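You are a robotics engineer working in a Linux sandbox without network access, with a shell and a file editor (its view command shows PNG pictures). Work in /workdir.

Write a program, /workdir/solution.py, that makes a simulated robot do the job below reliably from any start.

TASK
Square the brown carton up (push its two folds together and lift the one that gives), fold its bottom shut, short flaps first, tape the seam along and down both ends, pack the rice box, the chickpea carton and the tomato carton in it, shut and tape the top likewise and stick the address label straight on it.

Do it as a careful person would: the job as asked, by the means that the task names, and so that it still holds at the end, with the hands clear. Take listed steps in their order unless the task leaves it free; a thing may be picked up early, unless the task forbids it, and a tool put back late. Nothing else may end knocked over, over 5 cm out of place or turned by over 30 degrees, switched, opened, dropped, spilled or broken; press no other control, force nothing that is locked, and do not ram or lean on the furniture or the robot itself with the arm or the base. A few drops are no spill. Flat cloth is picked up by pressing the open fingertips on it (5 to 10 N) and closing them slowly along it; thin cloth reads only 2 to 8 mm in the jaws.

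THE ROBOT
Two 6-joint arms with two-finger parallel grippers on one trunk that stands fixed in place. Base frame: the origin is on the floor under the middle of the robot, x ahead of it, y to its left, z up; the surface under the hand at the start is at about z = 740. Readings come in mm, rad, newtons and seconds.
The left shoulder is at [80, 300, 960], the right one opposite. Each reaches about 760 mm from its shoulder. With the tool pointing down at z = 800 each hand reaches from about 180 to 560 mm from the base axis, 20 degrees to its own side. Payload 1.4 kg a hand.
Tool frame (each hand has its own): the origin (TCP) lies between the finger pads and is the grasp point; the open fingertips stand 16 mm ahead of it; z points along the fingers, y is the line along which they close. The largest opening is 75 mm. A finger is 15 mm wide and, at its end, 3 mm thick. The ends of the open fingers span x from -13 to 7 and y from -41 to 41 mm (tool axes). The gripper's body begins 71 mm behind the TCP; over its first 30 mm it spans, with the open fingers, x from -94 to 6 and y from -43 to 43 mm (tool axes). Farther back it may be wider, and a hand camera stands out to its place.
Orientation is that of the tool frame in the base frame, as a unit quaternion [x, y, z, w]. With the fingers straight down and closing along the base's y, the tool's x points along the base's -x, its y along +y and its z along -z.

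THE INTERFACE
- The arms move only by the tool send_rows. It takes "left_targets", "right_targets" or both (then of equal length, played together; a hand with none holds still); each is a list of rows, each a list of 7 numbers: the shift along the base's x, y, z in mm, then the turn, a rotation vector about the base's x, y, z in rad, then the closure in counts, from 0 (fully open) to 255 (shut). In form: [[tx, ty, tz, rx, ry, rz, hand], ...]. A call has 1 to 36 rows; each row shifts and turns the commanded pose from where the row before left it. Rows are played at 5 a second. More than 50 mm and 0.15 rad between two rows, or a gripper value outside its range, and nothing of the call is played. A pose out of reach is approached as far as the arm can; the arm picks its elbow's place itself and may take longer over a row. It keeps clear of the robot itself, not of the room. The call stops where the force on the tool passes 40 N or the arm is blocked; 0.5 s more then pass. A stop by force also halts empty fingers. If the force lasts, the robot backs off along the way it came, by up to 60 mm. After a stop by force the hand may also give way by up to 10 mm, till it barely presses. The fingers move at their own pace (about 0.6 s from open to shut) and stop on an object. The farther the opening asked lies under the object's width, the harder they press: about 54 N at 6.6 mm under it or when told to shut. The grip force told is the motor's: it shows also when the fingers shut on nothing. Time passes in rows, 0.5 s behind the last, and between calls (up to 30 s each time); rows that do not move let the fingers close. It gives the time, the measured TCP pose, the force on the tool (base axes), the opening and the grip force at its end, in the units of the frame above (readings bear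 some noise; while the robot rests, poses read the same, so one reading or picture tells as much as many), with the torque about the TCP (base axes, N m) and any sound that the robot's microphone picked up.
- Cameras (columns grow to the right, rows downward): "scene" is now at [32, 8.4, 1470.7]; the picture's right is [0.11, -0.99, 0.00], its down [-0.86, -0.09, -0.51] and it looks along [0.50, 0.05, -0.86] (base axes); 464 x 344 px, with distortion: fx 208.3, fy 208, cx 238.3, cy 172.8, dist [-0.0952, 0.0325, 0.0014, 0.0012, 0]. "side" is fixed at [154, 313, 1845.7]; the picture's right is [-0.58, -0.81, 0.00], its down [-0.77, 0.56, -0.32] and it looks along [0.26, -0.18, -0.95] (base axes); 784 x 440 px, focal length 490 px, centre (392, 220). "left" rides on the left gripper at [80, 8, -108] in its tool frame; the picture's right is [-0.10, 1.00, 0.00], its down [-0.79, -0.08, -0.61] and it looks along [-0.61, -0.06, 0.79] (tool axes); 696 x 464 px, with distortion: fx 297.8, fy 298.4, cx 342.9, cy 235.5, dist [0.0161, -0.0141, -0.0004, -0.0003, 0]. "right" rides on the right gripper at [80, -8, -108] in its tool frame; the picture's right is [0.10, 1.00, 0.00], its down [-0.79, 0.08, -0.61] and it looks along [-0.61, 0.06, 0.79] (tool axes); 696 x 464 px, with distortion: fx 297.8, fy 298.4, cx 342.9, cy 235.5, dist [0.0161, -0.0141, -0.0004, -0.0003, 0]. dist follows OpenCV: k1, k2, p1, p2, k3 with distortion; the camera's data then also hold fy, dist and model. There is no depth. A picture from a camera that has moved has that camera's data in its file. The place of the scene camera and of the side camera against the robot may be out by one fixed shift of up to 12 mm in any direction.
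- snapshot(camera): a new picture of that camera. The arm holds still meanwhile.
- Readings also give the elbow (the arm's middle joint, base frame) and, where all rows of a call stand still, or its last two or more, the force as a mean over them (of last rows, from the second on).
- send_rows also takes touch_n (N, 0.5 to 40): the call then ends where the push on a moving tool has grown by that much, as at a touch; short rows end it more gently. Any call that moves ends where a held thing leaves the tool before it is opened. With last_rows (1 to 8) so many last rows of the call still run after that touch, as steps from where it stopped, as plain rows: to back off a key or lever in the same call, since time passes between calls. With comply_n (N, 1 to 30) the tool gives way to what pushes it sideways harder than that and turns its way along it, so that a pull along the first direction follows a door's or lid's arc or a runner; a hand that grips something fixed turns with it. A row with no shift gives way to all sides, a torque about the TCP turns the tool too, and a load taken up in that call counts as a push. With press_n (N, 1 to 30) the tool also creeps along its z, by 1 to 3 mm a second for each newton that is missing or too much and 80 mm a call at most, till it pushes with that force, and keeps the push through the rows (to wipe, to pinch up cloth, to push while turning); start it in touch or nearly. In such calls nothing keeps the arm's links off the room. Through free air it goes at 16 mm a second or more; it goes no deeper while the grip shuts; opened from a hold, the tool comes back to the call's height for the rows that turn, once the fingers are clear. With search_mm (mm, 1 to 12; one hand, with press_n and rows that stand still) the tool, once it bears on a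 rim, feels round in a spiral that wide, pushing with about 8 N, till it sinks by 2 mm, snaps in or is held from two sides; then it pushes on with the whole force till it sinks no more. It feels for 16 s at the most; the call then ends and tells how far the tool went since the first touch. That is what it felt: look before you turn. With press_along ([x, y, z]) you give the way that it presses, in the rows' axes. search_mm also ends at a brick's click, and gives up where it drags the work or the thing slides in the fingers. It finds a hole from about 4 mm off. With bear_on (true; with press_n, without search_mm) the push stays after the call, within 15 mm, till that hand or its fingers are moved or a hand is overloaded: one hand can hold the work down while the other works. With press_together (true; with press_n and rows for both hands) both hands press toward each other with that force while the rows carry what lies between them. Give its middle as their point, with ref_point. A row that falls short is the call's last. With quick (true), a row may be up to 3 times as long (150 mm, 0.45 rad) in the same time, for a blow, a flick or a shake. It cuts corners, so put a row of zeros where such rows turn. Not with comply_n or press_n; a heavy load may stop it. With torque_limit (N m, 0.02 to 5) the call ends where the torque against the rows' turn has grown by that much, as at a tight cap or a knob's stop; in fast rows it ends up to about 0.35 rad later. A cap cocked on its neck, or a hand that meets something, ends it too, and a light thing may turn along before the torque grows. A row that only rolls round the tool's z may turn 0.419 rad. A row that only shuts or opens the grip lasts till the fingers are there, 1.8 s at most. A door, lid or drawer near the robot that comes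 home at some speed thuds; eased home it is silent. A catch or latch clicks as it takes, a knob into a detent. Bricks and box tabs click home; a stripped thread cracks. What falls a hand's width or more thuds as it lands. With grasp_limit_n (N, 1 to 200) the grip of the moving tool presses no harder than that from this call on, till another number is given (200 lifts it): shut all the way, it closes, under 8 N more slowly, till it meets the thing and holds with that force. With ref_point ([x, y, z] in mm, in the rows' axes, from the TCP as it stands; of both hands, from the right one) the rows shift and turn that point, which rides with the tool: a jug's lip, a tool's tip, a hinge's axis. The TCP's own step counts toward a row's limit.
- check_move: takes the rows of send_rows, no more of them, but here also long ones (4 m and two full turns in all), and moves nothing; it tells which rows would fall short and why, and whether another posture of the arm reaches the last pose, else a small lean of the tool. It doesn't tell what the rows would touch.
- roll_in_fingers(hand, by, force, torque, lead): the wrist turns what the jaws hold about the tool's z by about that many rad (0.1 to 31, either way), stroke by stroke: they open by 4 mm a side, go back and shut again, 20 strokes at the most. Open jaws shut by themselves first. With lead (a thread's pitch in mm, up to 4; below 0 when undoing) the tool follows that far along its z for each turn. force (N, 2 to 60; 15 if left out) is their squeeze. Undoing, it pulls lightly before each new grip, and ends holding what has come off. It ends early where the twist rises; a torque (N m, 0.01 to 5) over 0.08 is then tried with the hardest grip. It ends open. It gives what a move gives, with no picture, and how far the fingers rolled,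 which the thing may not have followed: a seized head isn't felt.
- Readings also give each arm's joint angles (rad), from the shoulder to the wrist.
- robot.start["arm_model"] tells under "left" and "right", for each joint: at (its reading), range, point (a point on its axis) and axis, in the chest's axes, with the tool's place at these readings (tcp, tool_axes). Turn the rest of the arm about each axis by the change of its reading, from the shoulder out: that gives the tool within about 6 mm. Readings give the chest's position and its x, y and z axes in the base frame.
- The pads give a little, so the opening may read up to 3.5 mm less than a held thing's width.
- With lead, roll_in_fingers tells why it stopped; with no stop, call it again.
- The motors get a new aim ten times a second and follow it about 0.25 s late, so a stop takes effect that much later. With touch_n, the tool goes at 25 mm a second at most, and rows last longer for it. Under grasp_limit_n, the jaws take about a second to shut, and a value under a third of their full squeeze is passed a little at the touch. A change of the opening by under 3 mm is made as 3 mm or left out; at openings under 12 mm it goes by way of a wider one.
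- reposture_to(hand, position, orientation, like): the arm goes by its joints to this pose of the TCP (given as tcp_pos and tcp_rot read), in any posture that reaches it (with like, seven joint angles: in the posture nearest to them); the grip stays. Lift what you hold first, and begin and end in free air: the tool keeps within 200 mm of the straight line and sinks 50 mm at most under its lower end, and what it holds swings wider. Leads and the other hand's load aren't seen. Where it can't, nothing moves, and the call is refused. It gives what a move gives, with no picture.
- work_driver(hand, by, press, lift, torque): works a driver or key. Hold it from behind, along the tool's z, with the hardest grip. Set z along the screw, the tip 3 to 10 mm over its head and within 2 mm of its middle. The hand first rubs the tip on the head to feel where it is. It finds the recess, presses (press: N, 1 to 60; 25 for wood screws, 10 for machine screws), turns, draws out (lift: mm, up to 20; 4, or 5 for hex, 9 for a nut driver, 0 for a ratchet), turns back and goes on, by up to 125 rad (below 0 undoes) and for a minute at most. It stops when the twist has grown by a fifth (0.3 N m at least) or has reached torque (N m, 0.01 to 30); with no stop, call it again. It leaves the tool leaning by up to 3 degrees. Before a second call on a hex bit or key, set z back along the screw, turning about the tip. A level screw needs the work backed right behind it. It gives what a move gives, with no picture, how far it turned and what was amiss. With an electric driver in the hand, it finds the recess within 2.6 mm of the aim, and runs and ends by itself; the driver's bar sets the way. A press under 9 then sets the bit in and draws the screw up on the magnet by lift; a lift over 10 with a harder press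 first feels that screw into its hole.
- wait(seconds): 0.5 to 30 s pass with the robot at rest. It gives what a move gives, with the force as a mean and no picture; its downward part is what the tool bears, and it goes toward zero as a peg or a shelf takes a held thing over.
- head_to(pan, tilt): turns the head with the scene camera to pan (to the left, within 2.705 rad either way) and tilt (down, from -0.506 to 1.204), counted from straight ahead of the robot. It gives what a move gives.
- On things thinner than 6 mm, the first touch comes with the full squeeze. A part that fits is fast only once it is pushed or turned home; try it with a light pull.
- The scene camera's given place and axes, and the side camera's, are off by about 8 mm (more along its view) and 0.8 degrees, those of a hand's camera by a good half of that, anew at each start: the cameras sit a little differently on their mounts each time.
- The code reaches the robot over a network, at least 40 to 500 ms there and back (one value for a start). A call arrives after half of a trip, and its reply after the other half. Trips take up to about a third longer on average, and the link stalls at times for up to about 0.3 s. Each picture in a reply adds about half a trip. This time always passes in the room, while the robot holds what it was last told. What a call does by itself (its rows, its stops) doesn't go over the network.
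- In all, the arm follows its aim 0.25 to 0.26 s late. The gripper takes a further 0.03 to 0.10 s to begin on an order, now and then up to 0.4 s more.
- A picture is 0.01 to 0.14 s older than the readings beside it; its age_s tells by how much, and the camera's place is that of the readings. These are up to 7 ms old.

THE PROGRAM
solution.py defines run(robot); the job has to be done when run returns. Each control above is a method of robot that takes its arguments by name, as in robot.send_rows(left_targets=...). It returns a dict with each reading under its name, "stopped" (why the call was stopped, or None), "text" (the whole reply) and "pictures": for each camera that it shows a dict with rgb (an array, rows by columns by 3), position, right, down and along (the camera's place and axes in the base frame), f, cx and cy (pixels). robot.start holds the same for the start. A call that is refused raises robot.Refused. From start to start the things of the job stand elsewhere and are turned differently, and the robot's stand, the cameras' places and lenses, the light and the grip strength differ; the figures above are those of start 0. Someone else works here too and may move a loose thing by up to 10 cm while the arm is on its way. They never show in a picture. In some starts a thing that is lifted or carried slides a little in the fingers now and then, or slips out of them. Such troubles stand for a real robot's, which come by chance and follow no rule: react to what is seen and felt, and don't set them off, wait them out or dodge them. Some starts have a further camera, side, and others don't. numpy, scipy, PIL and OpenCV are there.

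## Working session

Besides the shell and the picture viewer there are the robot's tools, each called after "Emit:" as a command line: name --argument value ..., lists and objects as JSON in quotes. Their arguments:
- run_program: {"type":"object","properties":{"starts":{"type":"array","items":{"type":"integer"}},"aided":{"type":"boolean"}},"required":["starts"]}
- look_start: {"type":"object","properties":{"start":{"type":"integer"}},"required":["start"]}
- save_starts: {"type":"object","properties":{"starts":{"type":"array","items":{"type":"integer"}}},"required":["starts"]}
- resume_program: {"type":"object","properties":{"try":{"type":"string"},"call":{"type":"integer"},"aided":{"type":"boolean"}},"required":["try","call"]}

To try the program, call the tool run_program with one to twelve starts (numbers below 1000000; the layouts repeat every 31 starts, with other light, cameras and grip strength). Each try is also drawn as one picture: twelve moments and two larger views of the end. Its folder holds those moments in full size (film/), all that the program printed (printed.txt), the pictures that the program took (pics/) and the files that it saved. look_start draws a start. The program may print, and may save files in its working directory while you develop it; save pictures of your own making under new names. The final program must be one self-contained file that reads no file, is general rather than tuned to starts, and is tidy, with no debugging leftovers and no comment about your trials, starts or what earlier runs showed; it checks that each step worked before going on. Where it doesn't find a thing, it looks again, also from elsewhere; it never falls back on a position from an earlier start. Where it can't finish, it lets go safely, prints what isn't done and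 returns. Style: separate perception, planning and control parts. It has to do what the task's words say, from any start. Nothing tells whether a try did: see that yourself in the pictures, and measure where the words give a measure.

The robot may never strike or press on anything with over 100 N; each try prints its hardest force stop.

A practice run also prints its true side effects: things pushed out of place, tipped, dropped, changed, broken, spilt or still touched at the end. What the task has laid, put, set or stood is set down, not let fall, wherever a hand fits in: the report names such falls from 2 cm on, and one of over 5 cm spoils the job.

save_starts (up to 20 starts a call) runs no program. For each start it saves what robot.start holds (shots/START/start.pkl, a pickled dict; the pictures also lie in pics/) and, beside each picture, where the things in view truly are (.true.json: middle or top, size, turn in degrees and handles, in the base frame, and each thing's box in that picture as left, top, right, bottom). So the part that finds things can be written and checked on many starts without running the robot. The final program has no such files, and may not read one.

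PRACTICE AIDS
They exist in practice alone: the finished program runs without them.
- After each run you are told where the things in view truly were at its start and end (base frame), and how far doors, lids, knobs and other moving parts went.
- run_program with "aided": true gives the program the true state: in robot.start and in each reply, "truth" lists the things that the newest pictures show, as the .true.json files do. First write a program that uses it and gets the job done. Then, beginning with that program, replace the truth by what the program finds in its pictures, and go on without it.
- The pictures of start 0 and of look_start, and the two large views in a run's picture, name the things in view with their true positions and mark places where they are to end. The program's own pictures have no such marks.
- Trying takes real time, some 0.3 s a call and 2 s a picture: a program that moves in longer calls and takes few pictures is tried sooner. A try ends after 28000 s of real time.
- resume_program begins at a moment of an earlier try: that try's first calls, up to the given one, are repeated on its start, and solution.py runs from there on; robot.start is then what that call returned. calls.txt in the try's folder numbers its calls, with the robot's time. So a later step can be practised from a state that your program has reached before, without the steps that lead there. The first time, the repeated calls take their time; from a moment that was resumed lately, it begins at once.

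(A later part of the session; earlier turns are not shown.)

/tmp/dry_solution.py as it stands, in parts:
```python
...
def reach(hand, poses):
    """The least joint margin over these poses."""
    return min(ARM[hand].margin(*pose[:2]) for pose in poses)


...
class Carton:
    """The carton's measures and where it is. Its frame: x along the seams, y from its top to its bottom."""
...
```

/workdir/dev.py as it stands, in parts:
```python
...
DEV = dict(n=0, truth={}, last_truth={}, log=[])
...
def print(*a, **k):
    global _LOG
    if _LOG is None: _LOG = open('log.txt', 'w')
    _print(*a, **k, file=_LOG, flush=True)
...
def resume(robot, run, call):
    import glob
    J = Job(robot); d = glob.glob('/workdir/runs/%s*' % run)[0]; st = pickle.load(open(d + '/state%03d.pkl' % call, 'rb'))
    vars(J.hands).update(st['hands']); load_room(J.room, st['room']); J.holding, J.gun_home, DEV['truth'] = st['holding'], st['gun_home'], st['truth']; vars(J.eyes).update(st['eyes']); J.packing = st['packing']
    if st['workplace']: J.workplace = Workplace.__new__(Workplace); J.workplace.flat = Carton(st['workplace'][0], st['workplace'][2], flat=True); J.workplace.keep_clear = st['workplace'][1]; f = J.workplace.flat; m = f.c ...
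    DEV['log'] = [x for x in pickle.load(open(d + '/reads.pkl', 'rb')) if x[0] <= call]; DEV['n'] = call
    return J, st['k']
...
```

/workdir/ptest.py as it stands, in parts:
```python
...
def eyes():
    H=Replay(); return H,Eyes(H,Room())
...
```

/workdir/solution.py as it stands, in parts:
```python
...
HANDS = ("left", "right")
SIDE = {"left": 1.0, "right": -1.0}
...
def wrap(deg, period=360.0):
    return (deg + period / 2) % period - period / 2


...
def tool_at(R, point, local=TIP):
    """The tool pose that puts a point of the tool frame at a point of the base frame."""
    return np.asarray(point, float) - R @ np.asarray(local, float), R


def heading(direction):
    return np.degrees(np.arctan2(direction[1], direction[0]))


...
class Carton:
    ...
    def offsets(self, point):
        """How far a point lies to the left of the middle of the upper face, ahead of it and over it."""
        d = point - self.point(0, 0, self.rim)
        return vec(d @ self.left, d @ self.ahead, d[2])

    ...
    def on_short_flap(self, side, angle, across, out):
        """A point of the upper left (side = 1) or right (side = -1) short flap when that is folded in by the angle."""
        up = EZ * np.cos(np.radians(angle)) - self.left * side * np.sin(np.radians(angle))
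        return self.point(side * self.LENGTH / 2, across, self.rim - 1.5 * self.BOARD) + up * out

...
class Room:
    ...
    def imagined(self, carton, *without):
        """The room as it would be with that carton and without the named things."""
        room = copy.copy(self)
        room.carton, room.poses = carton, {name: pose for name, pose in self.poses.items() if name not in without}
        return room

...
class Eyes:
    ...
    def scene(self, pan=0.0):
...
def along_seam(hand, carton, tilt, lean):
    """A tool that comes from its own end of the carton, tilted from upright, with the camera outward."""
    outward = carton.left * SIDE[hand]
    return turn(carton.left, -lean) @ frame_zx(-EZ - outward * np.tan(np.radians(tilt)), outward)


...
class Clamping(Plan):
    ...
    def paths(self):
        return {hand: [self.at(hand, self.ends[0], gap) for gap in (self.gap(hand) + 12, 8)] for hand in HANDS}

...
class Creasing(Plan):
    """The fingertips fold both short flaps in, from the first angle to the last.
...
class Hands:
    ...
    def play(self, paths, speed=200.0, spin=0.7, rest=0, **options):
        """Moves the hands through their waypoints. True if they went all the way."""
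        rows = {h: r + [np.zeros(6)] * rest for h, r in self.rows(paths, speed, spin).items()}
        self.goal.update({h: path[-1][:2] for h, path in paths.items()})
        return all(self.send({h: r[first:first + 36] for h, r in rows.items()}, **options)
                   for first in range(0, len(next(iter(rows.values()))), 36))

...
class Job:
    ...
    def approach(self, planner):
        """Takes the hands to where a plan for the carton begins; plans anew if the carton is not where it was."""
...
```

```bash
cd /workdir; for s in 313 315 318 312 314; do echo "== $s"; ./ov.sh 093_start$s 2 4 1300; done; grep -n "def pushing" -B2 -A22 src/00_base.py
```

```text
== 313
|# 54 step 2 square the carton t 99| C=0 tip 0 [480.4 166.3] 105.5 (7256 0.86 0.84) | Dragging 0.94| moved=False tip 0 [482. 164.9] 105.1 (6398 0.90 0.89) (6398 0.90 0.89) ERR [ 1.2 -2.6] 0.7 miss 5 lw=2 rw=2| level {'left': np.float64(-3.226270912215682), 'right': np.float64(1.841726697441345)}| C=0 tip 0 [475.9 -11.7] 90.7 (6826 0.92 0.95) ERR [1.1 0.3] 0.5 miss 5 lw=2 rw=2| Squaring 1.0| moved=False tip 0 [474.9 -11.8] 90.8 (7771 0.88 0.91) (7771 0.88 0.91) ERR [0.1 0.3] 0.6 miss 5 lw=2 rw=2| drift {'left': array([-0.1, 20.4, 5.1]), 'right': array([ 0.1, 27.3, 0.4])} 3.2862915010152847 span 409.0818378426828| span 403.8 of 410.0| span 400.0 of 409.6| span 390.2 of 405.6| span 372.0 of 380.9| span 279.9 of 296.1| faces 0 1.22 0.01 -0.01| C=0 tip 0 [475. 27.3] 87.0 skew 12 (7769 0.81 0.94) (4971 0.64 0.07) (5583 0.73 0.10) (6844 0.88 0.21) ERR [ 1.2 20. ] 0.3 miss 19 lw=76 rw=76
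# 89 step 3 stand it bottom up t 178| Standing 0.48| moved=False tip 0 [475.4 30.7] 87.0 skew 13 (8011 0.84 0.91) (8020 0.85 0.91) ERR [ 1.9 27.1] 1.3 miss 23 lw=76 rw=76| spans [241 240 239 240 240 240 240 240]| faces 90 0.72 0.01 -0.01| faces 0 0.67 -0.0 -0.0| C=0 tip 90 [438.2 -2.1] 87.5 skew -2 (8980 0.84 0.89) (8523 0.90 0.62) ERR [0.6 1.7] -0.6 miss 1 lw=91 rw=91
# 103 step 4 fold the short bottom flaps t 209| Creasing 1.0| moved=False tip 90 [439.1 -1.5] 87.0 skew -2 (8979 0.83 0.96) (8979 0.83 0.96) ERR [1.7 1.7] -1.0 miss 1 lw=91 rw=91|!!! Failure('a short flap did not go down')| C=0 tip 90 [431.2 66. ] 127.1 skew 31 (7439 0.81 0.58) (7330 0.76 0.65) ERR [ 29.5 -11.7] 8.5 miss 20 | Standing 0.45| moved=False tip 90 [413.4 81.3] 129.1 skew 21 (7385 0.76 0.65) (7384 0.76 0.65) ERR [-2.3 19.8] 11.5 miss 46 bbf=-11 lw=58 rbf=17 rw=58| SLIP [228.9 214.2 199.6]| C=0 tip 90 [423.9 51.1] 122.8 skew 23 (7650 0.79 0.67) (7652 0.79 0.68) ERR [3.3 6.8] 10.7 miss 47 bbf=-11 lw=57 rbf=17 rw=57| C=0 tip 90 [424.2 50.8] 123.6 skew 24 (7598 0.79 0.69) (7604 0.79 0.71) |!!! Dropped('the carton has left the hands')| C=0 tip 90 [424.3 50.8] 123.9 skew 24 (7631 0.80 0.73) | Standing 0.5| moved=False tip 90 [424. 51.2] 123.4 skew 24 (7660 0.79 0.71) (7633 0.79 0.70) ERR [ 1.2 18.2] 11.4 miss 46 bbf=-11 lw=57 rbf=17 rw=57| SLIP [226.8 213.9 202.7]| C=0 tip 90 [431.5 21. ] 114.2 skew 24 (8141 0.81 0.68) (8145 0.81 0.67) ERR [5.8 3.8] 9.9 miss 45 bbf=-11 lw=57 rbf=17 rw=57| C=0 tip 90 [431. 18.] 117.1 skew 28 (8206 0.85 0.68) (8146 0.83 0.73) |!!! Dropped('the carton has left the hands')| C=0 tip 90 [432.5 19.8] 115.5 skew 26 (8142 0.83 0.75) | Standing 0.31| 

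== 315
|# 52 step 2 square the carton t 93| C=0 tip 0 [442. -8.8] 96.8 (5136 0.85 0.91) | Dragging 0.97| moved=False tip 0 [443.1 -6.4] 96.6 (4488 0.89 0.93) (4488 0.89 0.93) ERR [1.5 2.3] 0.2 miss 5 lw=2 rw=2| level {'left': np.float64(-1.9262709122156139), 'right': np.float64(0.9737290877843634)}| C=0 tip 0 [469. -19.9] 89.0 (4685 0.90 0.93) ERR [1.2 1.6] 0.6 miss 5 lw=2 rw=2| Squaring 1.0| moved=False tip 0 [468.1 -21.4] 89.1 (5078 0.86 0.90) (5078 0.86 0.90) ERR [0.3 0.1] 0.7 miss 5 lw=2 rw=2| drift {'left': array([-0.8, 21.1, 7.9]), 'right': array([ 1.5, 28.4, 4.5])} 7.786291501015285 span 408.6692574570329| span 401.8 of 410.0| span 398.7 of 409.6| span 389.5 of 405.6| span 372.3 of 380.9| span 281.9 of 296.1| faces 0 1.14 0.01 -0.01| C=0 tip 0 [469.3 20. ] 85.7 skew 14 (5040 0.81 0.96) (3173 0.64 0.06) (3464 0.68 0.09) (4167 0.85 0.18) ERR [ 3.2 24.3] 0.1 miss 22 lw=75 rw=75
# 86 step 3 stand it bottom up t 162| Standing 0.64| moved=False tip 0 [469.1 19.5] 85.6 skew 13 (4948 0.79 0.95) (4948 0.79 0.95) ERR [ 3.2 27.9] -1.0 miss 25 lw=75 rw=75| spans [243 242 241 241 242 243 243 243]| faces 90 0.71 0.0 -0.01| faces 0 0.64 0.0 -0.0| C=0 tip 90 [441.4 5.7] 87.0 skew -6 (5508 0.84 0.92) (5276 0.89 0.65) ERR [2.8 6.3] 0.1 miss 2 lw=92 rw=92
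# 100 step 4 fold the short bottom flaps t 189| Creasing 1.0| moved=False tip 90 [442. 3.9] 86.3 skew -4 (5412 0.82 0.97) (5412 0.82 0.97) ERR [3.3 4.4] -0.6 miss 2 lw=92 rw=92|!!! Failure('a short flap did not go down')| C=None tip 90 [448.7 44.3] 153.1 skew 52 (53 0.01 0.05) (2971 0.75 0.96) (1906 0.39 0.32) (53 0.01 0.05) (2971 0.75 0.96) (1906 0.39 0.32) | Creasing 1.0| moved=True tip 90 [467.4 66. ] 16.7 skew -35 (459 0.08 0.03) (1193 0.24 0.31) (1510 0.31 0.40) (2381 0.55 0.34) ERR [30.9 23.6] -62.1 miss 210 lw=37 rbf=3 rw=37| C=None tip 90 [449.1 44.3] 153.0 skew 52 (7 0.00 0.04) (2963 0.74 0.97) (1811 0.37 0.34) (7 0.00 0.04) (2963 0.74 0.97) (1811 0.37 0.34) | C=None tip 90 [448.9 44.1] 153.1 skew 52 (398 0.06 0.06) (2976 0.75 0.97) (1758 0.35 0.30) (398 0.06 0.06) (2976 0.75 0.97) (1758 0.35 0.30) |!!! Failure('the carton is not to be seen')| C=None tip 90 [449.1 44. ] 153.1 skew 52 (54 0.01 0.04) (2972 0.75 0.96) (1961 0.41 0.34) (54 0.01 0.04) (2972 0.75 0.96) (1961 0.41 0.34) | Creasing 1.0| moved=True tip 90 [467.7 65.2] 16.5 skew -35 (522 0.09 0.03) (1228 0.25 0.31) (1529 0.31 0.40) (2406 0.55 0.36) ERR [31.2 22.8] -62.3 miss 210 lw=37 rbf=3 rw=37| C=None tip 90 [449.3 44.2] 153.0 skew 52 (36 0.01 0.05) (2975 0.75 0.96) (1859 0.38 0.32) (36 0.01 0.05) (2975 0.75 0.

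== 318
|# 52 step 2 square the carton t 94| C=0 tip 0 [522.9 117.3] 91.4 (3914 0.73 0.86) | Dragging 0.97| moved=False tip 0 [523.9 112.5] 91.0 (3697 0.83 0.93) (3697 0.83 0.93) ERR [ 0.4 -6.8] 0.5 miss 5 lw=2 rw=2| level {'left': np.float64(-2.926270912215614), 'right': np.float64(2.3737290877843407)}| C=0 tip 0 [474.6 -20.1] 88.6 (4222 0.88 0.92) ERR [1.6 1.4] 0.3 miss 5 lw=2 rw=2| Squaring 1.0| moved=False tip 0 [473.8 -21.7] 88.6 (4738 0.82 0.85) (4738 0.82 0.85) ERR [ 0.8 -0.2] 0.3 miss 5 lw=2 rw=2| drift {'left': array([-0.6, 21.5, 1.7]), 'right': array([ 1.1, 21.1, 0.7])} 3.086291501015239 span 416.4156350891377| span 410.8 of 410.0| span 407.2 of 409.6| span 398.6 of 405.6| span 379.0 of 380.9| span 289.9 of 296.1| faces 0 1.25 0.01 -0.02| C=0 tip 0 [476.6 15. ] 88.3 skew 11 (4435 0.72 0.88) (2597 0.48 0.11) (2982 0.59 0.10) (3661 0.73 0.19) ERR [ 1.1 19. ] -0.5 miss 21 lw=75 rw=75
# 86 step 3 stand it bottom up t 165| Standing 0.7| moved=False tip 0 [476.3 15.5] 88.5 skew 12 (4442 0.71 0.91) (4442 0.71 0.91) ERR [ 0.7 19.5] -0.3 miss 21 lw=75 rw=75| spans [248 247 247 246 245 245 246 246]| faces 90 0.71 0.01 -0.01| faces 0 0.66 -0.0 0.0| C=0 tip 90 [433.1 -3. ] 95.8 skew 6 (5497 0.78 0.84) (5426 0.84 0.50) ERR [ 1.3 -2.9] 2.9 miss 4 lw=85 rw=85
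# 100 step 4 fold the short bottom flaps t 194| Creasing 1.0| moved=False tip 90 [433.1 -1.7] 95.5 skew 6 (5376 0.76 0.82) (5374 0.76 0.80) ERR [ 1.3 -1.5] 2.5 miss 4 lw=85 rw=85|!!! Failure('a short flap did not go down')| C=0 tip 90 [505.6 -46.7] 108.8 skew 25 (-623 -0.11 0.24) (77 0.01 0.33) (1924 0.57 0.99) | Standing -10.89|!!! Failure('no way found for standing')| C=None tip 90 [474.7 9.6] 191.6 skew -13 (-39 -0.01 0.23) (417 0.08 0.29) (161 0.03 0.07) (172 0.04 0.06) | Standing -10.89|!!! Failure('no way found for standing')|!!! bot), tries=1 if DRY else 3)| mark(J, k, name); J.persist(step, tries)| return step()| self.transfer(carrying, self.workplace.standing)| free = planner(room.imagined(room.carton, GUN, *ITEMS), goal).checked()| raise Failure("no way found for " + type(self).__name__.lower())|<run_path>.Failure: no way found for standing||

== 312
|# 37 step 2 square the carton t 72| C=0 tip 0 [475.7 152.6] 88.5 (6156 0.76 0.86) | Dragging 0.97| moved=False tip 0 [476.3 153.3] 88.2 (5894 0.83 0.90) (5894 0.83 0.90) ERR [ 1. -0.5] 0.6 miss 5 lw=2 rw=2| level {'left': np.float64(-2.926270912215614), 'right': np.float64(2.8737290877843407)}| C=0 tip 0 [473.5 -15. ] 89.0 (6189 0.90 0.96) ERR [1.4 0. ] 0.6 miss 5 lw=2 rw=2| Squaring 1.0| moved=False tip 0 [472.9 -15.7] 89.2 (6911 0.86 0.94) (6911 0.86 0.94) ERR [ 0.8 -0.7] 0.7 miss 5 lw=2 rw=2| drift {'left': array([ 0.2, 21.3, 6.8]), 'right': array([ 1.9, 21.2, 1.3])} 4.386291501015307 span 416.0833391073705| span 411.0 of 410.0| span 407.7 of 409.6| span 397.5 of 405.6| span 378.2 of 380.9| span 289.2 of 296.1| faces 0 1.24 0.01 0.0| C=0 tip 0 [475. 21.2] 88.7 skew 11 (6233 0.77 0.99) (3744 0.50 0.11) (4141 0.59 0.11) (4970 0.76 0.16) ERR [ 1.7 18.3] -0.2 miss 21 lw=75 rw=75
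# 71 step 3 stand it bottom up t 145| Standing 0.69| moved=False tip 0 [475.1 23.5] 89.0 skew 12 (6241 0.76 0.97) (6241 0.76 0.97) ERR [ 1.8 20.5] 0.2 miss 21 lw=75 rw=75| spans [250 249 249 248 249 249 249 249]| faces 90 0.73 0.0 -0.01| faces 0 0.68 0.01 0.0| C=0 tip 90 [442.3 -0.3] 89.6 skew 0 (7300 0.82 0.96) (7038 0.89 0.59) ERR [2.3 0.6] 0.1 miss 1 lw=89 rw=89
# 85 step 4 fold the short bottom flaps t 173| Creasing 1.0| moved=False tip 90 [442.6 -0.1] 89.6 skew 0 (7216 0.81 0.99) (7216 0.81 0.99) ERR [2.6 0.9] 0.1 miss 1 lw=89 rw=89| C=0 tip 90 [439.9 2.2] 85.8 (7106 0.86 0.84) ERR [2.5 2.1] -1.0 miss 2 lbf=108 lw=87 rbf=108 rw=87|

== 314
|# 54 step 2 square the carton t 100| C=0 tip 0 [469.7 106.9] 90.7 (6741 0.83 0.99) | Dragging 0.97| moved=False tip 0 [469.8 107.6] 90.4 (6347 0.88 1.05) (6347 0.88 1.05) ERR [4.6 0. ] 0.5 miss 5 lw=2 rw=2| level {'left': np.float64(-3.0262709122156366), 'right': np.float64(2.4737290877843634)}| C=0 tip 0 [425.5 -20.2] 89.2 (6902 0.91 0.96) ERR [ 5.8 -0.7] 0.8 miss 5 lw=2 rw=2| Squaring 1.0| moved=False tip 0 [425. -20.8] 89.2 (7768 0.88 0.95) (7768 0.88 0.95) ERR [ 5.3 -1.3] 0.8 miss 5 lw=2 rw=2| drift {'left': array([ 0.3, 22.6, 5.5]), 'right': array([ 3.5, 24.8, 2.4])} 5.686291501015262 span 413.7437409550576| span 408.9 of 410.0| span 406.2 of 409.6| span 397.7 of 405.6| span 378.2 of 380.9| span 287.0 of 296.1| faces 0 1.19 0.01 -0.0| C=0 tip 0 [419.2 11.4] 88.2 skew 9 (7308 0.79 0.80) (4658 0.61 0.07) (5173 0.68 0.08) (6016 0.78 0.13) ERR [ 3.8 14.6] -1.4 miss 21 lw=75 rw=75
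# 89 step 3 stand it bottom up t 175| Standing 0.66| moved=False tip 0 [419.5 11.7] 88.0 skew 9 (7464 0.81 0.78) (7464 0.81 0.78) ERR [ 4. 19.] -2.6 miss 24 lw=75 rw=75| spans [253 252 251 251 250 250 250 251]| faces 90 0.69 -0.01 -0.01| faces 0 0.65 0.0 0.0| C=0 tip 90 [427.5 -1.3] 90.9 skew 1 (7433 0.79 0.93) (6927 0.76 0.49) ERR [ 5.4 -1.7] 0.8 miss 2 lw=88 rw=88
# 103 step 4 fold the short bottom flaps t 203| Creasing 1.0| moved=False tip 90 [428.1 -1.1] 90.9 skew 1 (7376 0.78 0.98) (7376 0.78 0.98) ERR [ 5.9 -0.8] 0.8 miss 2 lw=88 rw=88| C=0 tip 90 [427.8 -1.9] 89.9 (7462 0.87 0.90) ERR [5.4 0.5] -0.7 miss 2 lbf=93 lw=87 rbf=97 rw=87|

120-        return np.clip(self.solve(*pose[:2])[0], self.RANGE[:, 0], self.RANGE[:, 1])
121-
122:    def pushing(self, p, R, loads):
123-        """The pose to command so that the soft arm, at (p, R), exerts forces at points of the tool frame."""
124-        if not loads:
125-            return p, R
126-        q = self.solve(p, R)[0]
127-        ps, Rs = self.place(q + np.vstack([np.zeros(6), np.eye(6) * 1e-5]))
128-        torque = np.zeros(6)
129-        for force, local in loads:
130-            points = ps + Rs @ np.asarray(local, float)
131-            torque += (points[1:] - points[0]) @ force / 1e-2
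132-        p1, R1 = self.place(q + torque / self.SPRING)
133-        return p + p1 - ps[0], R1 @ Rs[0].T @ R
```

```bash
cd /workdir; for s in 312 318 313; do echo "== $s"; awk '/^=== MARK/{k=$5} k==4' runs/093_start$s/log.txt | head -17 | cut -c1-260; done; grep -n "def on_short_flap" -A3 src/12_things.py; sed -n 1,60p src/00_base.py; sed -n 307,346p src/15_plans.py
```

```text
== 312
=== MARK 85 step 4 fold the short bottom flaps t 173
    plan Creasing 1.0
 86 t181.1 | l [421 183 957] e[-0. -0.2 -1.6] r[0 0 0] F[-1 1 1] o54.2 
 87 t182.7 | l [443 156 987] e[0.4 -0.8 -0.4] r[0 0 0] F[-1 -1 -1] o54.2 
 88 t190.8 | r [438 -156 987] e[-0.5 -0.8 -1.8] r[0 0 0] F[2 0 0] o53.9 
 89 picture scene
   moved=False tip 90 [442.6  -0.1] 89.6 skew 0  (7216 0.81 0.99) (7216 0.81 0.99) ERR [2.6 0.9] 0.1 miss 1 bbf=0 bw=90 fbf=0 ftf=0 lbf=0 ltf=0 lw=89 rbf=0 rtf=0 rw=89
 90 t196.2 | l [445 103 983] e[1.3 8.3 -3.1] r[2 0 1] F[1 6 2] o54.2 | r [436 -103 983] e[2.4 -6.1 -2.3] r[-1 0 -1] F[0 -4 2] o53.9 
 91 t199.6 | l [444 95 885] e[1.7 -6.6 2.6] r[-2 -1 -1] F[-1 -2 2] o54.2 | r [435 -96 885] e[3.8 9. 5.2] r[2 -1 1] F[0 2 1] o53.9 
 92 t201.3 | l [446 124 878] e[1.8 -13.9 -1.8] r[-4 0 -1] F[-1 -4 -1] o54.2 
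 93 t202.6 | l [444 95 885] e[1. -2.8 0.7] r[-1 0 0] F[-1 -1 0] o54.2 
 94 t204.2 | r [433 -124 878] e[4.6 17.7 0.5] r[5 -1 1] F[-1 5 4] o53.9 
 95 t205.6 | r [435 -96 885] e[3.4 4.3 2.2] r[1 -1 0] F[0 1 2] o53.9 
 96 t208.2 | l [443 120 1040] e[0.4 1.5 -1. ] r[0 0 0] F[-2 0 -1] o54.2 | r [438 -120 1040] e[-0.3 -0.3 -0. ] r[0 0 0] F[-2 0 -2] o53.9 
 97 picture scene
   C=0 tip 90 [439.9   2.2] 85.8   (7106 0.86 0.84) ERR [2.5 2.1] -1.0 miss 2 bbf=0 btf=0 bw=92 fbf=0 ftf=0 lbf=108 ltf=0 lw=87 rbf=108 rw=87
== 318
=== MARK 100 step 4 fold the short bottom flaps t 194
    plan Creasing 1.0
101 t202.3 | l [423 161 975] e[1.5 -1.9 -1. ] r[0 0 0] F[1 0 0] o54.3 
102 t203.4 | l [421 152 987] e[0.8 -1.1 -0.5] r[0 0 0] F[-1 0 -1] o54.3 
103 t211.5 | r [442 -158 987] e[0.5 -1.7 -1.9] r[0 0 0] F[0 0 0] o54.0 
104 picture scene
   moved=False tip 90 [433.1  -1.7] 95.5 skew 6  (5376 0.76 0.82) (5374 0.76 0.80) ERR [ 1.3 -1.5] 2.5 miss 4 bbf=0 btf=0 bw=94 fbf=0 ftf=0 lbf=0 ltf=0 lw=85 rbf=0 rw=85
105 t216.9 | l [433 100 983] e[-0.8 1.1 0.4] r[0 0 0] F[0 1 0] o54.3 | r [430 -106 983] e[0.4 -1.2 -0.7] r[0 0 0] F[0 -1 0] o54.0 
106 t220.3 | l [434 93 885] e[3.4 -28.8 20.3] r[-9 -1 -3] F[-8 5 25] o54.5 | r [427 -99 885] e[13.8 9.1 9.7] r[3 -3 0] F[3 -2 3] o54.5 
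!!! Failure('a short flap did not go down')
107 t222.0 | l [435 73 958] e[-2.1 2.4 -1.6] r[1 0 0] F[-2 1 -1] o54.3 
108 t223.5 | r [425 -105 942] e[-0.7 -0.8 0.3] r[0 0 1] F[0 0 -1] o54.0 
109 t229.3 | l [135 565 990] e[3.8 -2.2 -0.1] r[0 0 0] F[1 2 1] o54.3 
110 t235.1 | r [135 -565 990] e[0.3 1.4 -0.8] r[0 0 0] F[0 -1 1] o54.0 
111 picture scene
   C=0 tip 90 [505.6 -46.7] 108.8 skew 25  (-623 -0.11 0.24) (77 0.01 0.33) (1924 0.57 0.99)  
    plan Standing -10.89
== 313
=== MARK 103 step 4 fold the short bottom flaps t 209
    plan Creasing 1.0
104 t218.1 | l [413 187 952] e[0.5 0.3 -1.4] r[0 0 0] F[0 0 0] o54.6 
105 t220.1 | l [443 154 987] e[0.1 0.1 -0.9] r[0 0 0] F[1 0 0] o54.6 
106 t228.2 | r [432 -166 978] e[0.6 -0.2 -0.4] r[0 0 0] F[2 0 0] o53.8 
107 t229.2 | r [430 -158 987] e[0.3 -0.5 -0.8] r[1 0 0] F[2 0 0] o53.8 
108 picture scene
   moved=False tip 90 [439.1  -1.5] 87.0 skew -2  (8979 0.83 0.96) (8979 0.83 0.96) ERR [1.7 1.7] -1.0 miss 1 bbf=0 btf=0 bw=88 fbf=0 lbf=0 ltf=0 lw=91 rbf=0 rtf=0 rw=91
109 t234.8 | l [441 101 983] e[7.2 8.9 -3.7] r[3 -2 1] F[3 8 2] o54.6 | r [432 -105 983] e[0.5 -7. -1.2] r[-2 0 -1] F[0 -9 5] o53.8 
110 t237.1 | l [453 100 946] e[0. 0. 0.] r[0 0 0] F[2 6 5] o53.8 | r [462 -70 975] e[0. 0. 0.] r[0 0 0] F[-3 -8 12] o53.6 stopped in row 8 (right hand): FORCE 43 N
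!!! Failure('a short flap did not go down')
111 t238.6 | l [449 113 996] e[-6.7 -4.5 -4.4] r[0 1 -2] F[0 2 -1] o53.8 
112 t240.1 | r [453 -89 1020] e[-7.8 -5.2 -7.3] r[-1 3 0] F[0 0 -1] o53.8 
113 t245.7 | l [135 565 990] e[1.9 -2.2 3. ] r[1 0 0] F[-1 -1 0] o53.8 
114 t251.6 | r [135 -565 990] e[-0.4 0.  0.4] r[0 0 0] F[0 -2 0] o53.8 
115 picture scene
   C=0 tip 90 [431.2  66. ] 127.1 skew 31  (7439 0.81 0.58) (7330 0.76 0.65) ERR [ 29.5 -11.7] 8.5 miss 20 lbf=2
111:    def on_short_flap(self, side, angle, across, out):
112-        """A point of the upper left (side = 1) or right (side = -1) short flap when that is folded in by the angle."""
113-        up = EZ * np.cos(np.radians(angle)) - self.left * side * np.sin(np.radians(angle))
114-        return self.point(side * self.LENGTH / 2, across, self.rim - 1.5 * self.BOARD) + up * out
import contextlib
import copy
import itertools

import cv2
import numpy as np
from scipy.sparse.csgraph import dijkstra
from scipy.spatial.transform import Rotation as Rot

HANDS = ("left", "right")
SIDE = {"left": 1.0, "right": -1.0}
EX, EY, EZ = np.eye(3)
TABLE = 740.0
TIP = np.array([1.0, 0.0, 16.0])  # the fingertips in the tool frame


class Failure(Exception):
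    """A step that could not be finished."""


class Dropped(Failure):
    """What a hand held has left it."""


def vec(*a):
    return np.array(a, float)


def unit(v):
    v = np.asarray(v, float)
    return v / np.linalg.norm(v)


def turn(axis, deg):
    """Rotation matrix about an axis."""
    return Rot.from_rotvec(unit(axis) * np.radians(deg)).as_matrix()


def frame(z, y):
    """Tool orientation with the fingers along z, closing as nearly as can be along y."""
    z = unit(z)
    y = unit(np.asarray(y, float) - z * np.dot(y, z))
    return np.column_stack([np.cross(y, z), y, z])


def frame_zx(z, x):
    """Tool orientation with the fingers along z and the camera's side towards x."""
    return frame(z, np.cross(z, x))


def rotvec(R):
    return Rot.from_matrix(R).as_rotvec()


def pose_of(x):
    """A pose from a shift in mm and a rotation vector in degrees."""
    return np.asarray(x[:3], float), Rot.from_rotvec(np.radians(x[3:6])).as_matrix()


def wrap(deg, period=360.0):
        def score(spot):
            self.follow(start, goal, spot, [(k, (c.centre + c.axes @ vec(0, *spot))[2] - TABLE + 20, c.tip - start.tip)
                                            for k, c in zip(np.linspace(0, 1, len(cartons)), cartons)])
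            return min([hold(h, *max(holds, key=lambda choice: hold(h, *choice))) for h in HANDS]) - spot[0] / 100 - spot[1] / 300

        score(self.choose(((0, 0), (14, 0), (0, 20), (14, 20), (14, 40))[:2 if start.tip else 5], score))

    def tool(self, hand, pose):
        back, splay = self.holds[hand]
        sine = np.sin(np.radians(splay))
        sine /= max(1, -(pose[1] @ back)[2] * sine / np.sin(np.radians(self.DIP)))
        return frame_zx(-SIDE[hand] * EX * np.sqrt(1 - sine ** 2) + back * sine, -back)


class Carrying(Clamping):
    """Closed fingertips carry the carton, or let it swing a quarter turn, by a spot from which it hangs as it is to rest.
    The limp carton on its side they only draw along the table."""
    SPOTS = {0: (15, -40), 90: (16, 0), 180: (-13, -30), 270: (-10, 0), 360: (-13, 30)}
    TUMBLES = {(90, 180): ((0, -60), [(0.1, 175, 8), (0.3, 215, 20), (0.45, 238, 55), (0.8, 205, 55), (1.2, 176, 55)]),
               (180, 270): ((-36, 30), [(1, 100, 35), (1, 126, 60), (1, 126, 60)]),
               (360, 270): ((-36, -30), [(1, 100, -35), (1, 126, -60), (1, 126, -60)])}

    def __init__(self, room, goal):
        start, boxes, self.tools = room.carton, room.boxes("carton"), {}
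        self.force = 4.0 if start.limp else 7.5 if all(name in room.poses for name in ITEMS) else 10.0
        spot = self.SPOTS[start.tip]
        height = (start.centre + start.axes @ vec(0, *spot))[2] - TABLE + (5 if start.limp else 14)
        self.follow(start, goal, *self.TUMBLES.get((start.tip, goal.tip), (spot, [(0, height, 0), (1, height, 0)])))
        for hand in HANDS:
            def score(choice):
                lean, swing = choice
                self.tools[hand] = turn(EZ, swing) @ turn(EX, -lean) @ frame(-EZ - EX * SIDE[hand] * np.tan(np.radians(50)), EX)
                return fitness(hand, self.sweep(hand), 0, boxes) - abs(lean - 30) / 1000 - abs(swing) / 200

            swings = (0, -20, 20) if abs(start.psi - goal.psi) > 20 else (0,)
            score(self.choose(itertools.product(range(-20, 110, 10), swings), score))

    def tool(self, hand, pose):
        return self.tools[hand]
```

```bash
cd /workdir; cat > e_y.py <<'EOF'
def fine(J):
    J.eyes.scene(); T=DEV['last_truth']; c=J.room.carton
    a=' '.join('%s=%.1f' % (''.join(w[0] for w in n.split()[2:]), t['now']) for n,t in sorted(T.items()) if 'now' in t and 'top' not in n)
    ends=[T.get('brown carton %s bottom flap'%s) for s in ('left','right')]
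    print('   FINE',a,[c.offsets(np.array(e['pivot'])) if e else None for e in ends],[round(wrap(heading(np.array(e['axis']))-c.psi+90,180),1) if e else None for e in ends],'tilt',T.get('brown carton',{}).get('tilt'))
def path(hand,c,angles,tilts,lean,out=60):
    return [tool_at(along_seam(hand,c,np.interp(a,*tilts),lean),c.on_short_flap(SIDE[hand],a,0,out)) for a in angles]
def exp(robot):
    J,k=resume(robot,RUN,CALL); H,room=J.hands,J.room
    plan=J.approach(lambda: Creasing(room,np.linspace(-22,152,11)))
    c=plan.carton; room.carton=c; fine(J)
    P=Creasing(room.imagined(room.carton),[0]); 
    for a in (-10,-3,4,11,18,25,32,40,50):
        H.play({h: path(h,c,[a],((40,100),(60,40)),10) for h in HANDS},speed=14); fine(J)
RUN,CALL='093_start313',103
EOF
cat src/*.py dev.py e_y.py > solution.py; ls runs | tail -3
```

```text
093_start331
093_start332
093_start333
```

Emit:
resume_program --try "093_start313" --call 103 --aided true

```text
start 313: the program ran to its end; ended at 246 s after 24 calls; force stops 0; side effects: kit carton left bottom is still touched; kit carton right bottom is still touched; picture: runs/094_start313/film.png
truly, at the start (base frame, mm): brown carton middle [481.0, 167.0, 742.0], turned -76.0 degrees; rice box middle [457.0, 514.0, 760.0], turned -101.0 degrees; brown carton inside top [438.0, 156.0, 828.0], turned -76.0 degrees; chickpea carton middle [455.0, 362.0, 761.0], turned 11.0 degrees; tomato carton middle [554.0, -406.0, 759.0], turned 161.0 degrees; address label middle [583.0, 406.0, 815.0], turned -94.0 degrees; brown carton back bottom flap middle [432.0, -21.0, 752.0], turned to 0.0 degrees (shut 90.0, open 0.0); brown carton right bottom flap middle [445.0, -54.0, 745.0], turned to -0.0 degrees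 (shut 90.0, open 0.0); brown carton front bottom flap middle [390.0, 144.0, 742.0], turned to 0.0 degrees (shut 90.0, open 0.0); brown carton left bottom flap middle [385.0, 179.0, 749.0], turned to 0.0 degrees (shut 90.0, open 0.0); brown carton back wall middle [523.0, 3.0, 752.0], turned to 178.0 degrees (shut 90.0, open 0.0); brown carton left wall middle [472.0, 201.0, 749.0], turned to 2.0 degrees (shut 90.0, open 0.0); brown carton left top flap middle [559.0, 224.0, 749.0], turned to 0.0 degrees (shut 90.0, open 0.0); red tape gun middle [514.0, -251.0, 769.0], turned 2.0 degrees; brown carton back top flap middle [614.0, 26.0, 752.0], turned to 0.0 degrees (shut 90.0, open 0.0); label feeder middle [609.0, 404.0, 777.0], turned -94.0 degrees
truly, at the end (base frame, mm): brown carton middle [350.0, 2.0, 876.0], turned -92.0 degrees; rice box middle [457.0, 514.0, 760.0], turned -101.0 degrees; brown carton inside top [437.0, -2.0, 921.0], turned -92.0 degrees; chickpea carton middle [377.0, 357.0, 761.0], turned 43.0 degrees; tomato carton middle [381.0, -483.0, 759.0], turned 163.0 degrees; address label middle [583.0, 406.0, 815.0], turned -94.0 degrees; brown carton left bottom flap middle [440.0, 82.0, 946.0], turned to 58.3 degrees (shut 90.0, open 0.0); brown carton right bottom flap middle [434.0, -91.0, 951.0], turned to 50.8 degrees (shut 90.0, open 0.0); brown carton left wall middle [442.0, 119.0, 876.0], turned to 89.1 degrees (shut 90.0, open 0.0); brown carton right wall middle [432.0, -125.0, 876.0], turned to 89.1 degrees (shut 90.0, open 0.0); brown carton front bottom flap middle [350.0, 2.0, 970.0], turned to 0.1 degrees (shut 90.0, open 0.0); brown carton back bottom flap middle [524.0, -8.0, 970.0], turned to 0.0 degrees (shut 90.0, open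 0.0); brown carton back wall middle [524.0, -8.0, 876.0], turned to 90.9 degrees (shut 90.0, open 0.0); brown carton left top flap middle [442.0, 119.0, 787.0], turned to 0.0 degrees (shut 90.0, open 0.0); brown carton back top flap middle [523.0, -8.0, 783.0], turned to 0.8 degrees (shut 90.0, open 0.0); brown carton front top flap middle [351.0, 2.0, 783.0], turned to 0.5 degrees (shut 90.0, open 0.0)
truly, parts that move: brown carton back bottom flap turns from 90 (shut) to 0 (open) degrees: 0 at the start, 0 to 0 on the way, 0 at the end; brown carton right bottom flap turns from 90 (shut) to 0 (open) degrees: -0 at the start, -0 to 50.8 on the way, 50.8 at the end; brown carton front bottom flap turns from 90 (shut) to 0 (open) degrees: 0 at the start, 0 to 0.1 on the way, 0.1 at the end; brown carton left bottom flap turns from 90 (shut) to 0 (open) degrees: 0 at the start, 0 to 58.3 on the way, 58.3 at the end; brown carton back wall turns from 90 (shut) to 0 (open) degrees: 178 at the start, 45 to 178 on the way, 90.9 at the end; brown carton left wall turns from 90 (shut) to 0 (open) degrees: 2 at the start, 2 to 135 on the way, 89.1 at the end; brown carton left top flap turns from 90 (shut) to 0 (open) degrees: 0 at the start, 0 to 0 on the way, 0 at the end; brown carton back top flap turns from 90 (shut) to 0 (open) degrees: 0 at the start, 0 to 0.9 on the way, 0.8 at the end
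```

```bash
cd /workdir; grep -v picture runs/094_start313/log.txt | cut -c1-230
```

```text
    plan Creasing 1.0
104 t218.2 | l [413 187 952] e[0.4 -0.1 -0.4] r[0 1 0] F[-2 0 0] o54.6 
105 t220.1 | l [443 154 987] e[0.1 -0.2 -0.5] r[0 0 0] F[-1 -1 0] o54.6 
106 t228.4 | r [432 -166 978] e[-0.1 -0.7 -0. ] r[0 0 0] F[1 -1 1] o53.8 
107 t229.3 | r [430 -158 987] e[-0.6 -0.6 -0.4] r[0 0 0] F[1 0 0] o53.8 
   moved=False tip 90 [439.2  -1.5] 87.0 skew -2  (8955 0.83 0.95) (8955 0.83 0.95) ERR [1.7 1.7] -1.0 miss 1 bbf=0 btf=0 bw=88 fbf=0 lbf=0 ltf=0 lw=91 rbf=0 rtf=0 rw=91
   FINE bbf=0.0 bw=88.7 fbf=0.1 lbf=0.0 lw=91.3 rbf=0.0 rw=91.3 [array([120.2,   0. ,  -4.8]), array([-123.1,   -1.2,   -4.8])] [np.float64(1.2), np.float64(1.2)] tilt 90
110 t231.9 | l [442 142 990] e[0.6 0.2 -0.5] r[0 0 0] F[1 0 1] o54.6 | r [431 -146 990] e[0.3 -0.5 0.3] r[0 0 0] F[0 -1 -1] o53.8 
   FINE bbf=0.0 bw=88.7 fbf=0.1 lbf=0.0 lw=91.3 rbf=0.0 rw=91.3 [array([120.2,   0. ,  -4.8]), array([-123.1,   -1.2,   -4.8])] [np.float64(1.2), np.float64(1.2)] tilt 90
112 t233.6 | l [442 134 991] e[0.2 1. -1. ] r[0 0 0] F[2 1 1] o54.6 | r [431 -138 991] e[0.3 -1.1 -0.7] r[0 0 0] F[1 -1 0] o53.8 
   FINE bbf=0.0 bw=90.7 fbf=0.1 lbf=1.1 lw=89.3 rbf=1.2 rw=89.3 [array([121.1,  -1. ,  -4.8]), array([-123.1,   -1.2,   -4.8])] [np.float64(-0.6), np.float64(-0.6)] tilt 90
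114 t235.2 | l [442 127 991] e[0.7 3.4 -2.3] r[1 0 0] F[1 4 1] o54.6 | r [431 -131 991] e[1.3 -2.7 -1.4] r[0 0 0] F[-2 -2 -1] o53.8 
   FINE bbf=0.0 bw=90.7 fbf=0.1 lbf=5.8 lw=89.3 rbf=5.9 rw=89.3 [array([121.1,  -1. ,  -4.8]), array([-123.1,   -1.2,   -4.8])] [np.float64(-0.6), np.float64(-0.6)] tilt 90
116 t236.8 | l [442 120 990] e[1.4 5.9 -3.1] r[2 -1 1] F[1 4 1] o54.6 | r [432 -124 990] e[0.6 -5. -2.7] r[-1 0 0] F[0 -4 1] o53.8 
   FINE bbf=0.0 bw=90.7 fbf=0.1 lbf=10.4 lw=89.3 rbf=10.5 rw=89.3 [array([121.1,  -1. ,  -4.8]), array([-123.1,   -1.2,   -4.8])] [np.float64(-0.6), np.float64(-0.6)] tilt 90
118 t238.4 | l [441 113 988] e[3.  6.8 -3.5] r[2 -1 1] F[2 6 2] o54.6 | r [432 -117 988] e[1.4 -5.1 -2.6] r[-1 0 0] F[0 -5 1] o53.8 
   FINE bbf=0.0 bw=90.7 fbf=0.1 lbf=16.8 lw=89.3 rbf=17.0 [array([121.1,  -1. ,  -4.8]), array([-123.1,   -1.2,   -4.8])] [np.float64(-0.6), np.float64(-0.6)] tilt 90
120 t240.1 | l [441 106 986] e[3.1 6.8 -2.8] r[2 -1 1] F[2 5 2] o54.6 | r [432 -110 986] e[1.5 -4. -0.4] r[-1 0 0] F[1 -4 2] o53.8 
   FINE bbf=0.0 bw=90.7 fbf=0.1 lbf=24.6 lw=89.3 rbf=23.8 [array([121.1,  -1. ,  -4.8]), array([-123.1,   -1.2,   -4.8])] [np.float64(-0.6), np.float64(-0.6)] tilt 90
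122 t241.8 | l [441 99 982] e[2.9 6.9 -2.1] r[2 -1 1] F[1 5 3] o54.6 | r [433 -103 982] e[2. -4.8 0.1] r[-1 0 0] F[-1 -5 2] o53.8 
   FINE bbf=0.0 bw=90.9 fbf=0.1 lbf=32.4 lw=89.1 rbf=29.7 [array([121.1,  -1. ,  -4.8]), array([-123.1,   -1.2,   -4.8])] [np.float64(-1.1), np.float64(-1.1)] tilt 90
124 t243.4 | l [440 93 977] e[2.7 7.1 -1.6] r[2 0 1] F[1 6 4] o54.6 | r [433 -97 977] e[2. -4.5 0.3] r[-1 0 0] F[0 -5 2] o53.8 
   FINE bbf=0.0 bw=90.9 fbf=0.1 lbf=43.5 lw=89.1 rbf=38.6 [array([121.1,  -1. ,  -4.8]), array([-123.1,   -1.2,   -4.8])] [np.float64(-1.1), np.float64(-1.1)] tilt 90
126 t245.3 | l [440 85 971] e[2.6 7. -1.8] r[2 -1 1] F[0 6 4] o54.6 | r [433 -89 971] e[2.2 -4.3 0.3] r[-1 0 0] F[-1 -4 2] o53.8 
   FINE bbf=0.0 bw=90.9 fbf=0.1 lbf=58.3 lw=89.1 rbf=50.8 [array([121.1,  -1. ,  -4.8]), array([-123.1,   -1.2,   -4.8])] [np.float64(-1.1), np.float64(-1.1)] tilt 90
```

```bash
cd /workdir; python3 - <<'EOF'
s=open('e_y.py').read()
i=s.index('def exp')
s=s[:i]+'''def exp(robot):
    J,k=resume(robot,RUN,CALL); H,room=J.hands,J.room
    plan=J.approach(lambda: Creasing(room,np.linspace(-22,152,11)))
    c=plan.carton; room.carton=c; fine(J)
    H.play({h: plan.paths[h][:4] for h in HANDS},speed=14); fine(J)
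    H.play({h: plan.paths[h][4:5] for h in HANDS},speed=70); fine(J)
    H.play({h: plan.paths[h][5:6] for h in HANDS},speed=70); fine(J)
RUN,CALL='093_start313',103
'''
open('e_y.py','w').write(s)
EOF
cat src/*.py dev.py e_y.py > solution.py
```

```text
(no output)
```

Emit:
resume_program --try "093_start313" --call 103 --aided true

```text
start 313: the program ran to its end; ended at 239 s after 12 calls; force stops 0; side effects: kit carton left bottom is still touched; kit carton right bottom is still touched; picture: runs/095_start313/film.png
truly, at the start (base frame, mm): brown carton middle [481.0, 167.0, 742.0], turned -76.0 degrees; rice box middle [457.0, 514.0, 760.0], turned -101.0 degrees; brown carton inside top [438.0, 156.0, 828.0], turned -76.0 degrees; chickpea carton middle [455.0, 362.0, 761.0], turned 11.0 degrees; tomato carton middle [554.0, -406.0, 759.0], turned 161.0 degrees; address label middle [583.0, 406.0, 815.0], turned -94.0 degrees; brown carton back bottom flap middle [432.0, -21.0, 752.0], turned to 0.0 degrees (shut 90.0, open 0.0); brown carton right bottom flap middle [445.0, -54.0, 745.0], turned to -0.0 degrees (shut 90.0, open 0.0); brown carton front bottom flap middle [390.0, 144.0, 742.0], turned to 0.0 degrees (shut 90.0, open 0.0); brown carton left bottom flap middle [385.0, 179.0, 749.0], turned to 0.0 degrees (shut 90.0, open 0.0); brown carton back wall middle [523.0, 3.0, 752.0], turned to 178.0 degrees (shut 90.0, open 0.0); brown carton left wall middle [472.0, 201.0, 749.0], turned to 2.0 degrees (shut 90.0, open 0.0); brown carton left top flap middle [559.0, 224.0, 749.0], turned to 0.0 degrees (shut 90.0, open 0.0); red tape gun middle [514.0, -251.0, 769.0], turned 2.0 degrees; brown carton back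 top flap middle [614.0, 26.0, 752.0], turned to 0.0 degrees (shut 90.0, open 0.0); label feeder middle [609.0, 404.0, 777.0], turned -94.0 degrees
truly, at the end (base frame, mm): brown carton middle [350.0, -1.0, 876.0], turned -93.0 degrees; rice box middle [457.0, 514.0, 760.0], turned -101.0 degrees; brown carton inside top [437.0, -6.0, 921.0], turned -93.0 degrees; chickpea carton middle [377.0, 357.0, 761.0], turned 43.0 degrees; tomato carton middle [381.0, -483.0, 759.0], turned 163.0 degrees; address label middle [583.0, 406.0, 815.0], turned -94.0 degrees; brown carton right bottom flap middle [434.0, -92.0, 938.0], turned to 70.6 degrees (shut 90.0, open 0.0); brown carton left bottom flap middle [439.0, 71.0, 938.0], turned to 69.5 degrees (shut 90.0, open 0.0); brown carton left wall middle [444.0, 111.0, 876.0], turned to 86.9 degrees (shut 90.0, open 0.0); brown carton right wall middle [430.0, -132.0, 876.0], turned to 86.8 degrees (shut 90.0, open 0.0); brown carton back bottom flap middle [525.0, -21.0, 970.0], turned to -2.6 degrees (shut 90.0, open 0.0); brown carton front bottom flap middle [349.0, -1.0, 970.0], turned to -2.4 degrees (shut 90.0, open 0.0); brown carton back wall middle [523.0, -20.0, 876.0], turned to 93.2 degrees (shut 90.0, open 0.0); brown carton left top flap middle [444.0, 111.0, 787.0], turned to 0.0 degrees (shut 90.0, open 0.0); brown carton right top flap middle [429.0, -132.0, 787.0], turned to -0.0 degrees (shut 90.0, open 0.0); brown carton back top flap middle [522.0, -20.0, 783.0], turned to 1.1 degrees (shut 90.0, open 0.0)
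truly, parts that move: brown carton back bottom flap turns from 90 (shut) to 0 (open) degrees: 0 at the start, -5.7 to 0 on the way, -2.6 at the end; brown carton right bottom flap turns from 90 (shut) to 0 (open) degrees: -0 at the start, -0 to 70.6 on the way, 70.6 at the end; brown carton front bottom flap turns from 90 (shut) to 0 (open) degrees: 0 at the start, -3.9 to 0.1 on the way, -2.4 at the end; brown carton left bottom flap turns from 90 (shut) to 0 (open) degrees: 0 at the start, 0 to 69.5 on the way, 69.5 at the end; brown carton back wall turns from 90 (shut) to 0 (open) degrees: 178 at the start, 88.7 to 178 on the way, 93.2 at the end; brown carton left wall turns from 90 (shut) to 0 (open) degrees: 2 at the start, 2 to 91.3 on the way, 86.9 at the end; brown carton left top flap turns from 90 (shut) to 0 (open) degrees: 0 at the start, 0 to 0 on the way, 0 at the end; brown carton back top flap turns from 90 (shut) to 0 (open) degrees: 0 at the start, 0 to 1.1 on the way, 1.1 at the end
```

```bash
cd /workdir; grep -v picture runs/095_start313/log.txt | cut -c1-230 | tail -7
```

```text
   FINE bbf=0.0 bw=88.7 fbf=0.1 lbf=0.0 lw=91.3 rbf=0.0 rw=91.3 [array([120.2,   0. ,  -4.8]), array([-123.1,   -1.2,   -4.8])] [np.float64(1.2), np.float64(1.2)] tilt 90
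110 t235.5 | l [441 101 983] e[6.8 6.9 -2.2] r[2 -2 1] F[2 6 3] o54.6 | r [432 -105 983] e[0.8 -7. -2.3] r[-2 0 -1] F[-1 -7 2] o53.8 
   FINE bbf=-2.1 bw=97.3 fbf=-0.6 lbf=22.6 lw=82.7 rbf=32.1 rw=82.7 [array([111.1,  -1.6,  -4.8]), array([-132.1,   -2.9,   -4.8])] [np.float64(-7.4), np.float64(-7.4)] tilt 90
112 t236.9 | l [440 87 972] e[5.7 7.1 1.5] r[1 -1 1] F[0 8 7] o54.6 | r [433 -91 972] e[2.3 -8.2 -1.7] r[-2 -1 -1] F[0 -9 4] o53.8 
   FINE bbf=-5.7 bw=97.2 fbf=-3.9 lbf=42.7 lw=82.8 rbf=50.7 rw=82.8 [array([111.1,  -1.6,  -4.8]), array([-132.1,   -1.9,   -4.8])] [np.float64(-7.4), np.float64(-7.4)] tilt 90
114 t238.3 | l [439 75 958] e[8.4 6.3 3.7] r[1 -2 1] F[0 8 7] o54.6 | r [433 -79 958] e[0.1 -6.3 -0.8] r[-1 0 -1] F[-3 -4 4] o53.8 
   FINE bbf=-2.6 bw=93.2 fbf=-2.4 lbf=69.5 lw=86.9 rbf=70.6 rw=86.8 [array([113.2,   1.3,  -4.8]), array([-130.2,   -3.9,   -4.8])] [np.float64(-4.0), np.float64(-4.0)] tilt 90
```

```bash
cd /workdir; cat ev.py | head -30; cat > t90.py <<'EOF'
exec(open('/workdir/ev.py').read())
for x in (380,400,435,460):
  for y,psi in ((0,90),(25,95),(55,100)):
    c=Carton((x,y),psi,tip=90)
    out=[]
    for t0 in (60,70,79,85):
      for lean in (0,10):
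        r=[]
        for h in HANDS:
            poses=[tool_at(along_seam(h,c,np.interp(a,(10,45,100),(t0,55,40)),np.interp(a,(45,100),(lean,10))),c.on_short_flap(SIDE[h],a,0,60)) for a in (-22,0,10,30,45,70,100)]
            r.append(reach(h,poses))
        out.append('%d/%d:%.2f'%(t0,lean,min(r)))
    print(x,y,psi,' '.join(out))
EOF
python3 t90.py
```

```text
import sys; sys.path.insert(0,'/workdir')
exec(open('/workdir/lib.py').read())
import pickle,builtins
class FH(Hands):
    def __init__(s,d,room):
        s.read=d['read']; s.room=room; s.held=d['held']; s.d=d
        class R: head_to=lambda *a,**k:None
        s.robot=R()
    def picture(s,cam): return s.d['pic']
def load_room(st):
    room=Room(); vars(room).update(st); room.poses=dict(room.poses); c=st['carton'] and dict(st['carton'])
    room.carton=c and Carton(c.pop('centre'),**c); return room
Eyes.count=lambda s:None
LAST={}
Eyes.told=lambda s,name,x,*a: LAST.update(x=np.array(x),a=[float(v) for v in a if np.isscalar(v)])
Eyes.told_carton=lambda s,*a: LAST.setdefault('fits',[]).append(a)
Eyes.told_roller=lambda s,*a:None
def eyes_at(run,n):
    d=pic(run,n); room=load_room(d['room']); E=Eyes(FH(d,room),room)
    sts=sorted(glob.glob(rundir(run)+'/state*.pkl')); st=pickle.load(open(sts[1],'rb'))
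    vars(E).update(st['eyes']); E.pan=0.0
    return E,d
def draw(view,solids,im=None,col=(0,255,0),z=1):
    if im is None: im=cv2.resize(np.clip(view.rgb[...,::-1],0,255).astype(np.uint8),None,fx=z,fy=z,interpolation=cv2.INTER_CUBIC)
    for s in solids: cv2.polylines(im,[cv2.convexHull(np.round((view.project(s)+0.5)*z-0.5).astype(np.int32))],True,col,1)
    return im
def evim(e,z=1): return cv2.resize(cv2.cvtColor((e*127+128).clip(0,255).astype(np.uint8),cv2.COLOR_GRAY2BGR),None,fx=z,fy=z,interpolation=cv2.INTER_NEAREST)
380 0 90 60/0:0.48 60/10:0.51 70/0:0.31 70/10:0.32 79/0:0.16 79/10:0.15 85/0:-0.14 85/10:-0.21
380 25 95 60/0:0.42 60/10:0.50 70/0:0.31 70/10:0.31 79/0:0.16 79/10:0.15 85/0:-0.19 85/10:-0.27
380 55 100 60/0:0.37 60/10:0.50 70/0:0.31 70/10:0.31 79/0:0.16 79/10:0.16 85/0:-0.29 85/10:-0.40
400 0 90 60/0:0.46 60/10:0.50 70/0:0.31 70/10:0.31 79/0:0.16 79/10:0.15 85/0:-0.11 85/10:-0.18
400 25 95 60/0:0.38 60/10:0.50 70/0:0.31 70/10:0.31 79/0:0.16 79/10:0.15 85/0:-0.19 85/10:-0.28
400 55 100 60/0:0.31 60/10:0.50 70/0:0.28 70/10:0.31 79/0:0.12 79/10:0.15 85/0:-0.27 85/10:-0.31
435 0 90 60/0:0.40 60/10:0.50 70/0:0.31 70/10:0.31 79/0:0.16 79/10:0.15 85/0:-0.06 85/10:-0.12
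435 25 95 60/0:0.30 60/10:0.50 70/0:0.27 70/10:0.31 79/0:0.12 79/10:0.15 85/0:-0.27 85/10:-0.29
435 55 100 60/0:0.19 60/10:0.47 70/0:0.15 70/10:0.31 79/0:-0.03 79/10:0.13 85/0:-0.45 85/10:-0.37
460 0 90 60/0:0.35 60/10:0.50 70/0:0.31 70/10:0.31 79/0:0.16 79/10:0.15 85/0:-0.09 85/10:-0.09
460 25 95 60/0:0.23 60/10:0.49 70/0:0.20 70/10:0.31 79/0:0.03 79/10:0.16 85/0:-0.37 85/10:-0.30
460 55 100 60/0:0.08 60/10:0.39 70/0:0.03 70/10:0.31 79/0:-0.17 79/10:0.07 85/0:-0.65 85/10:-0.48
```

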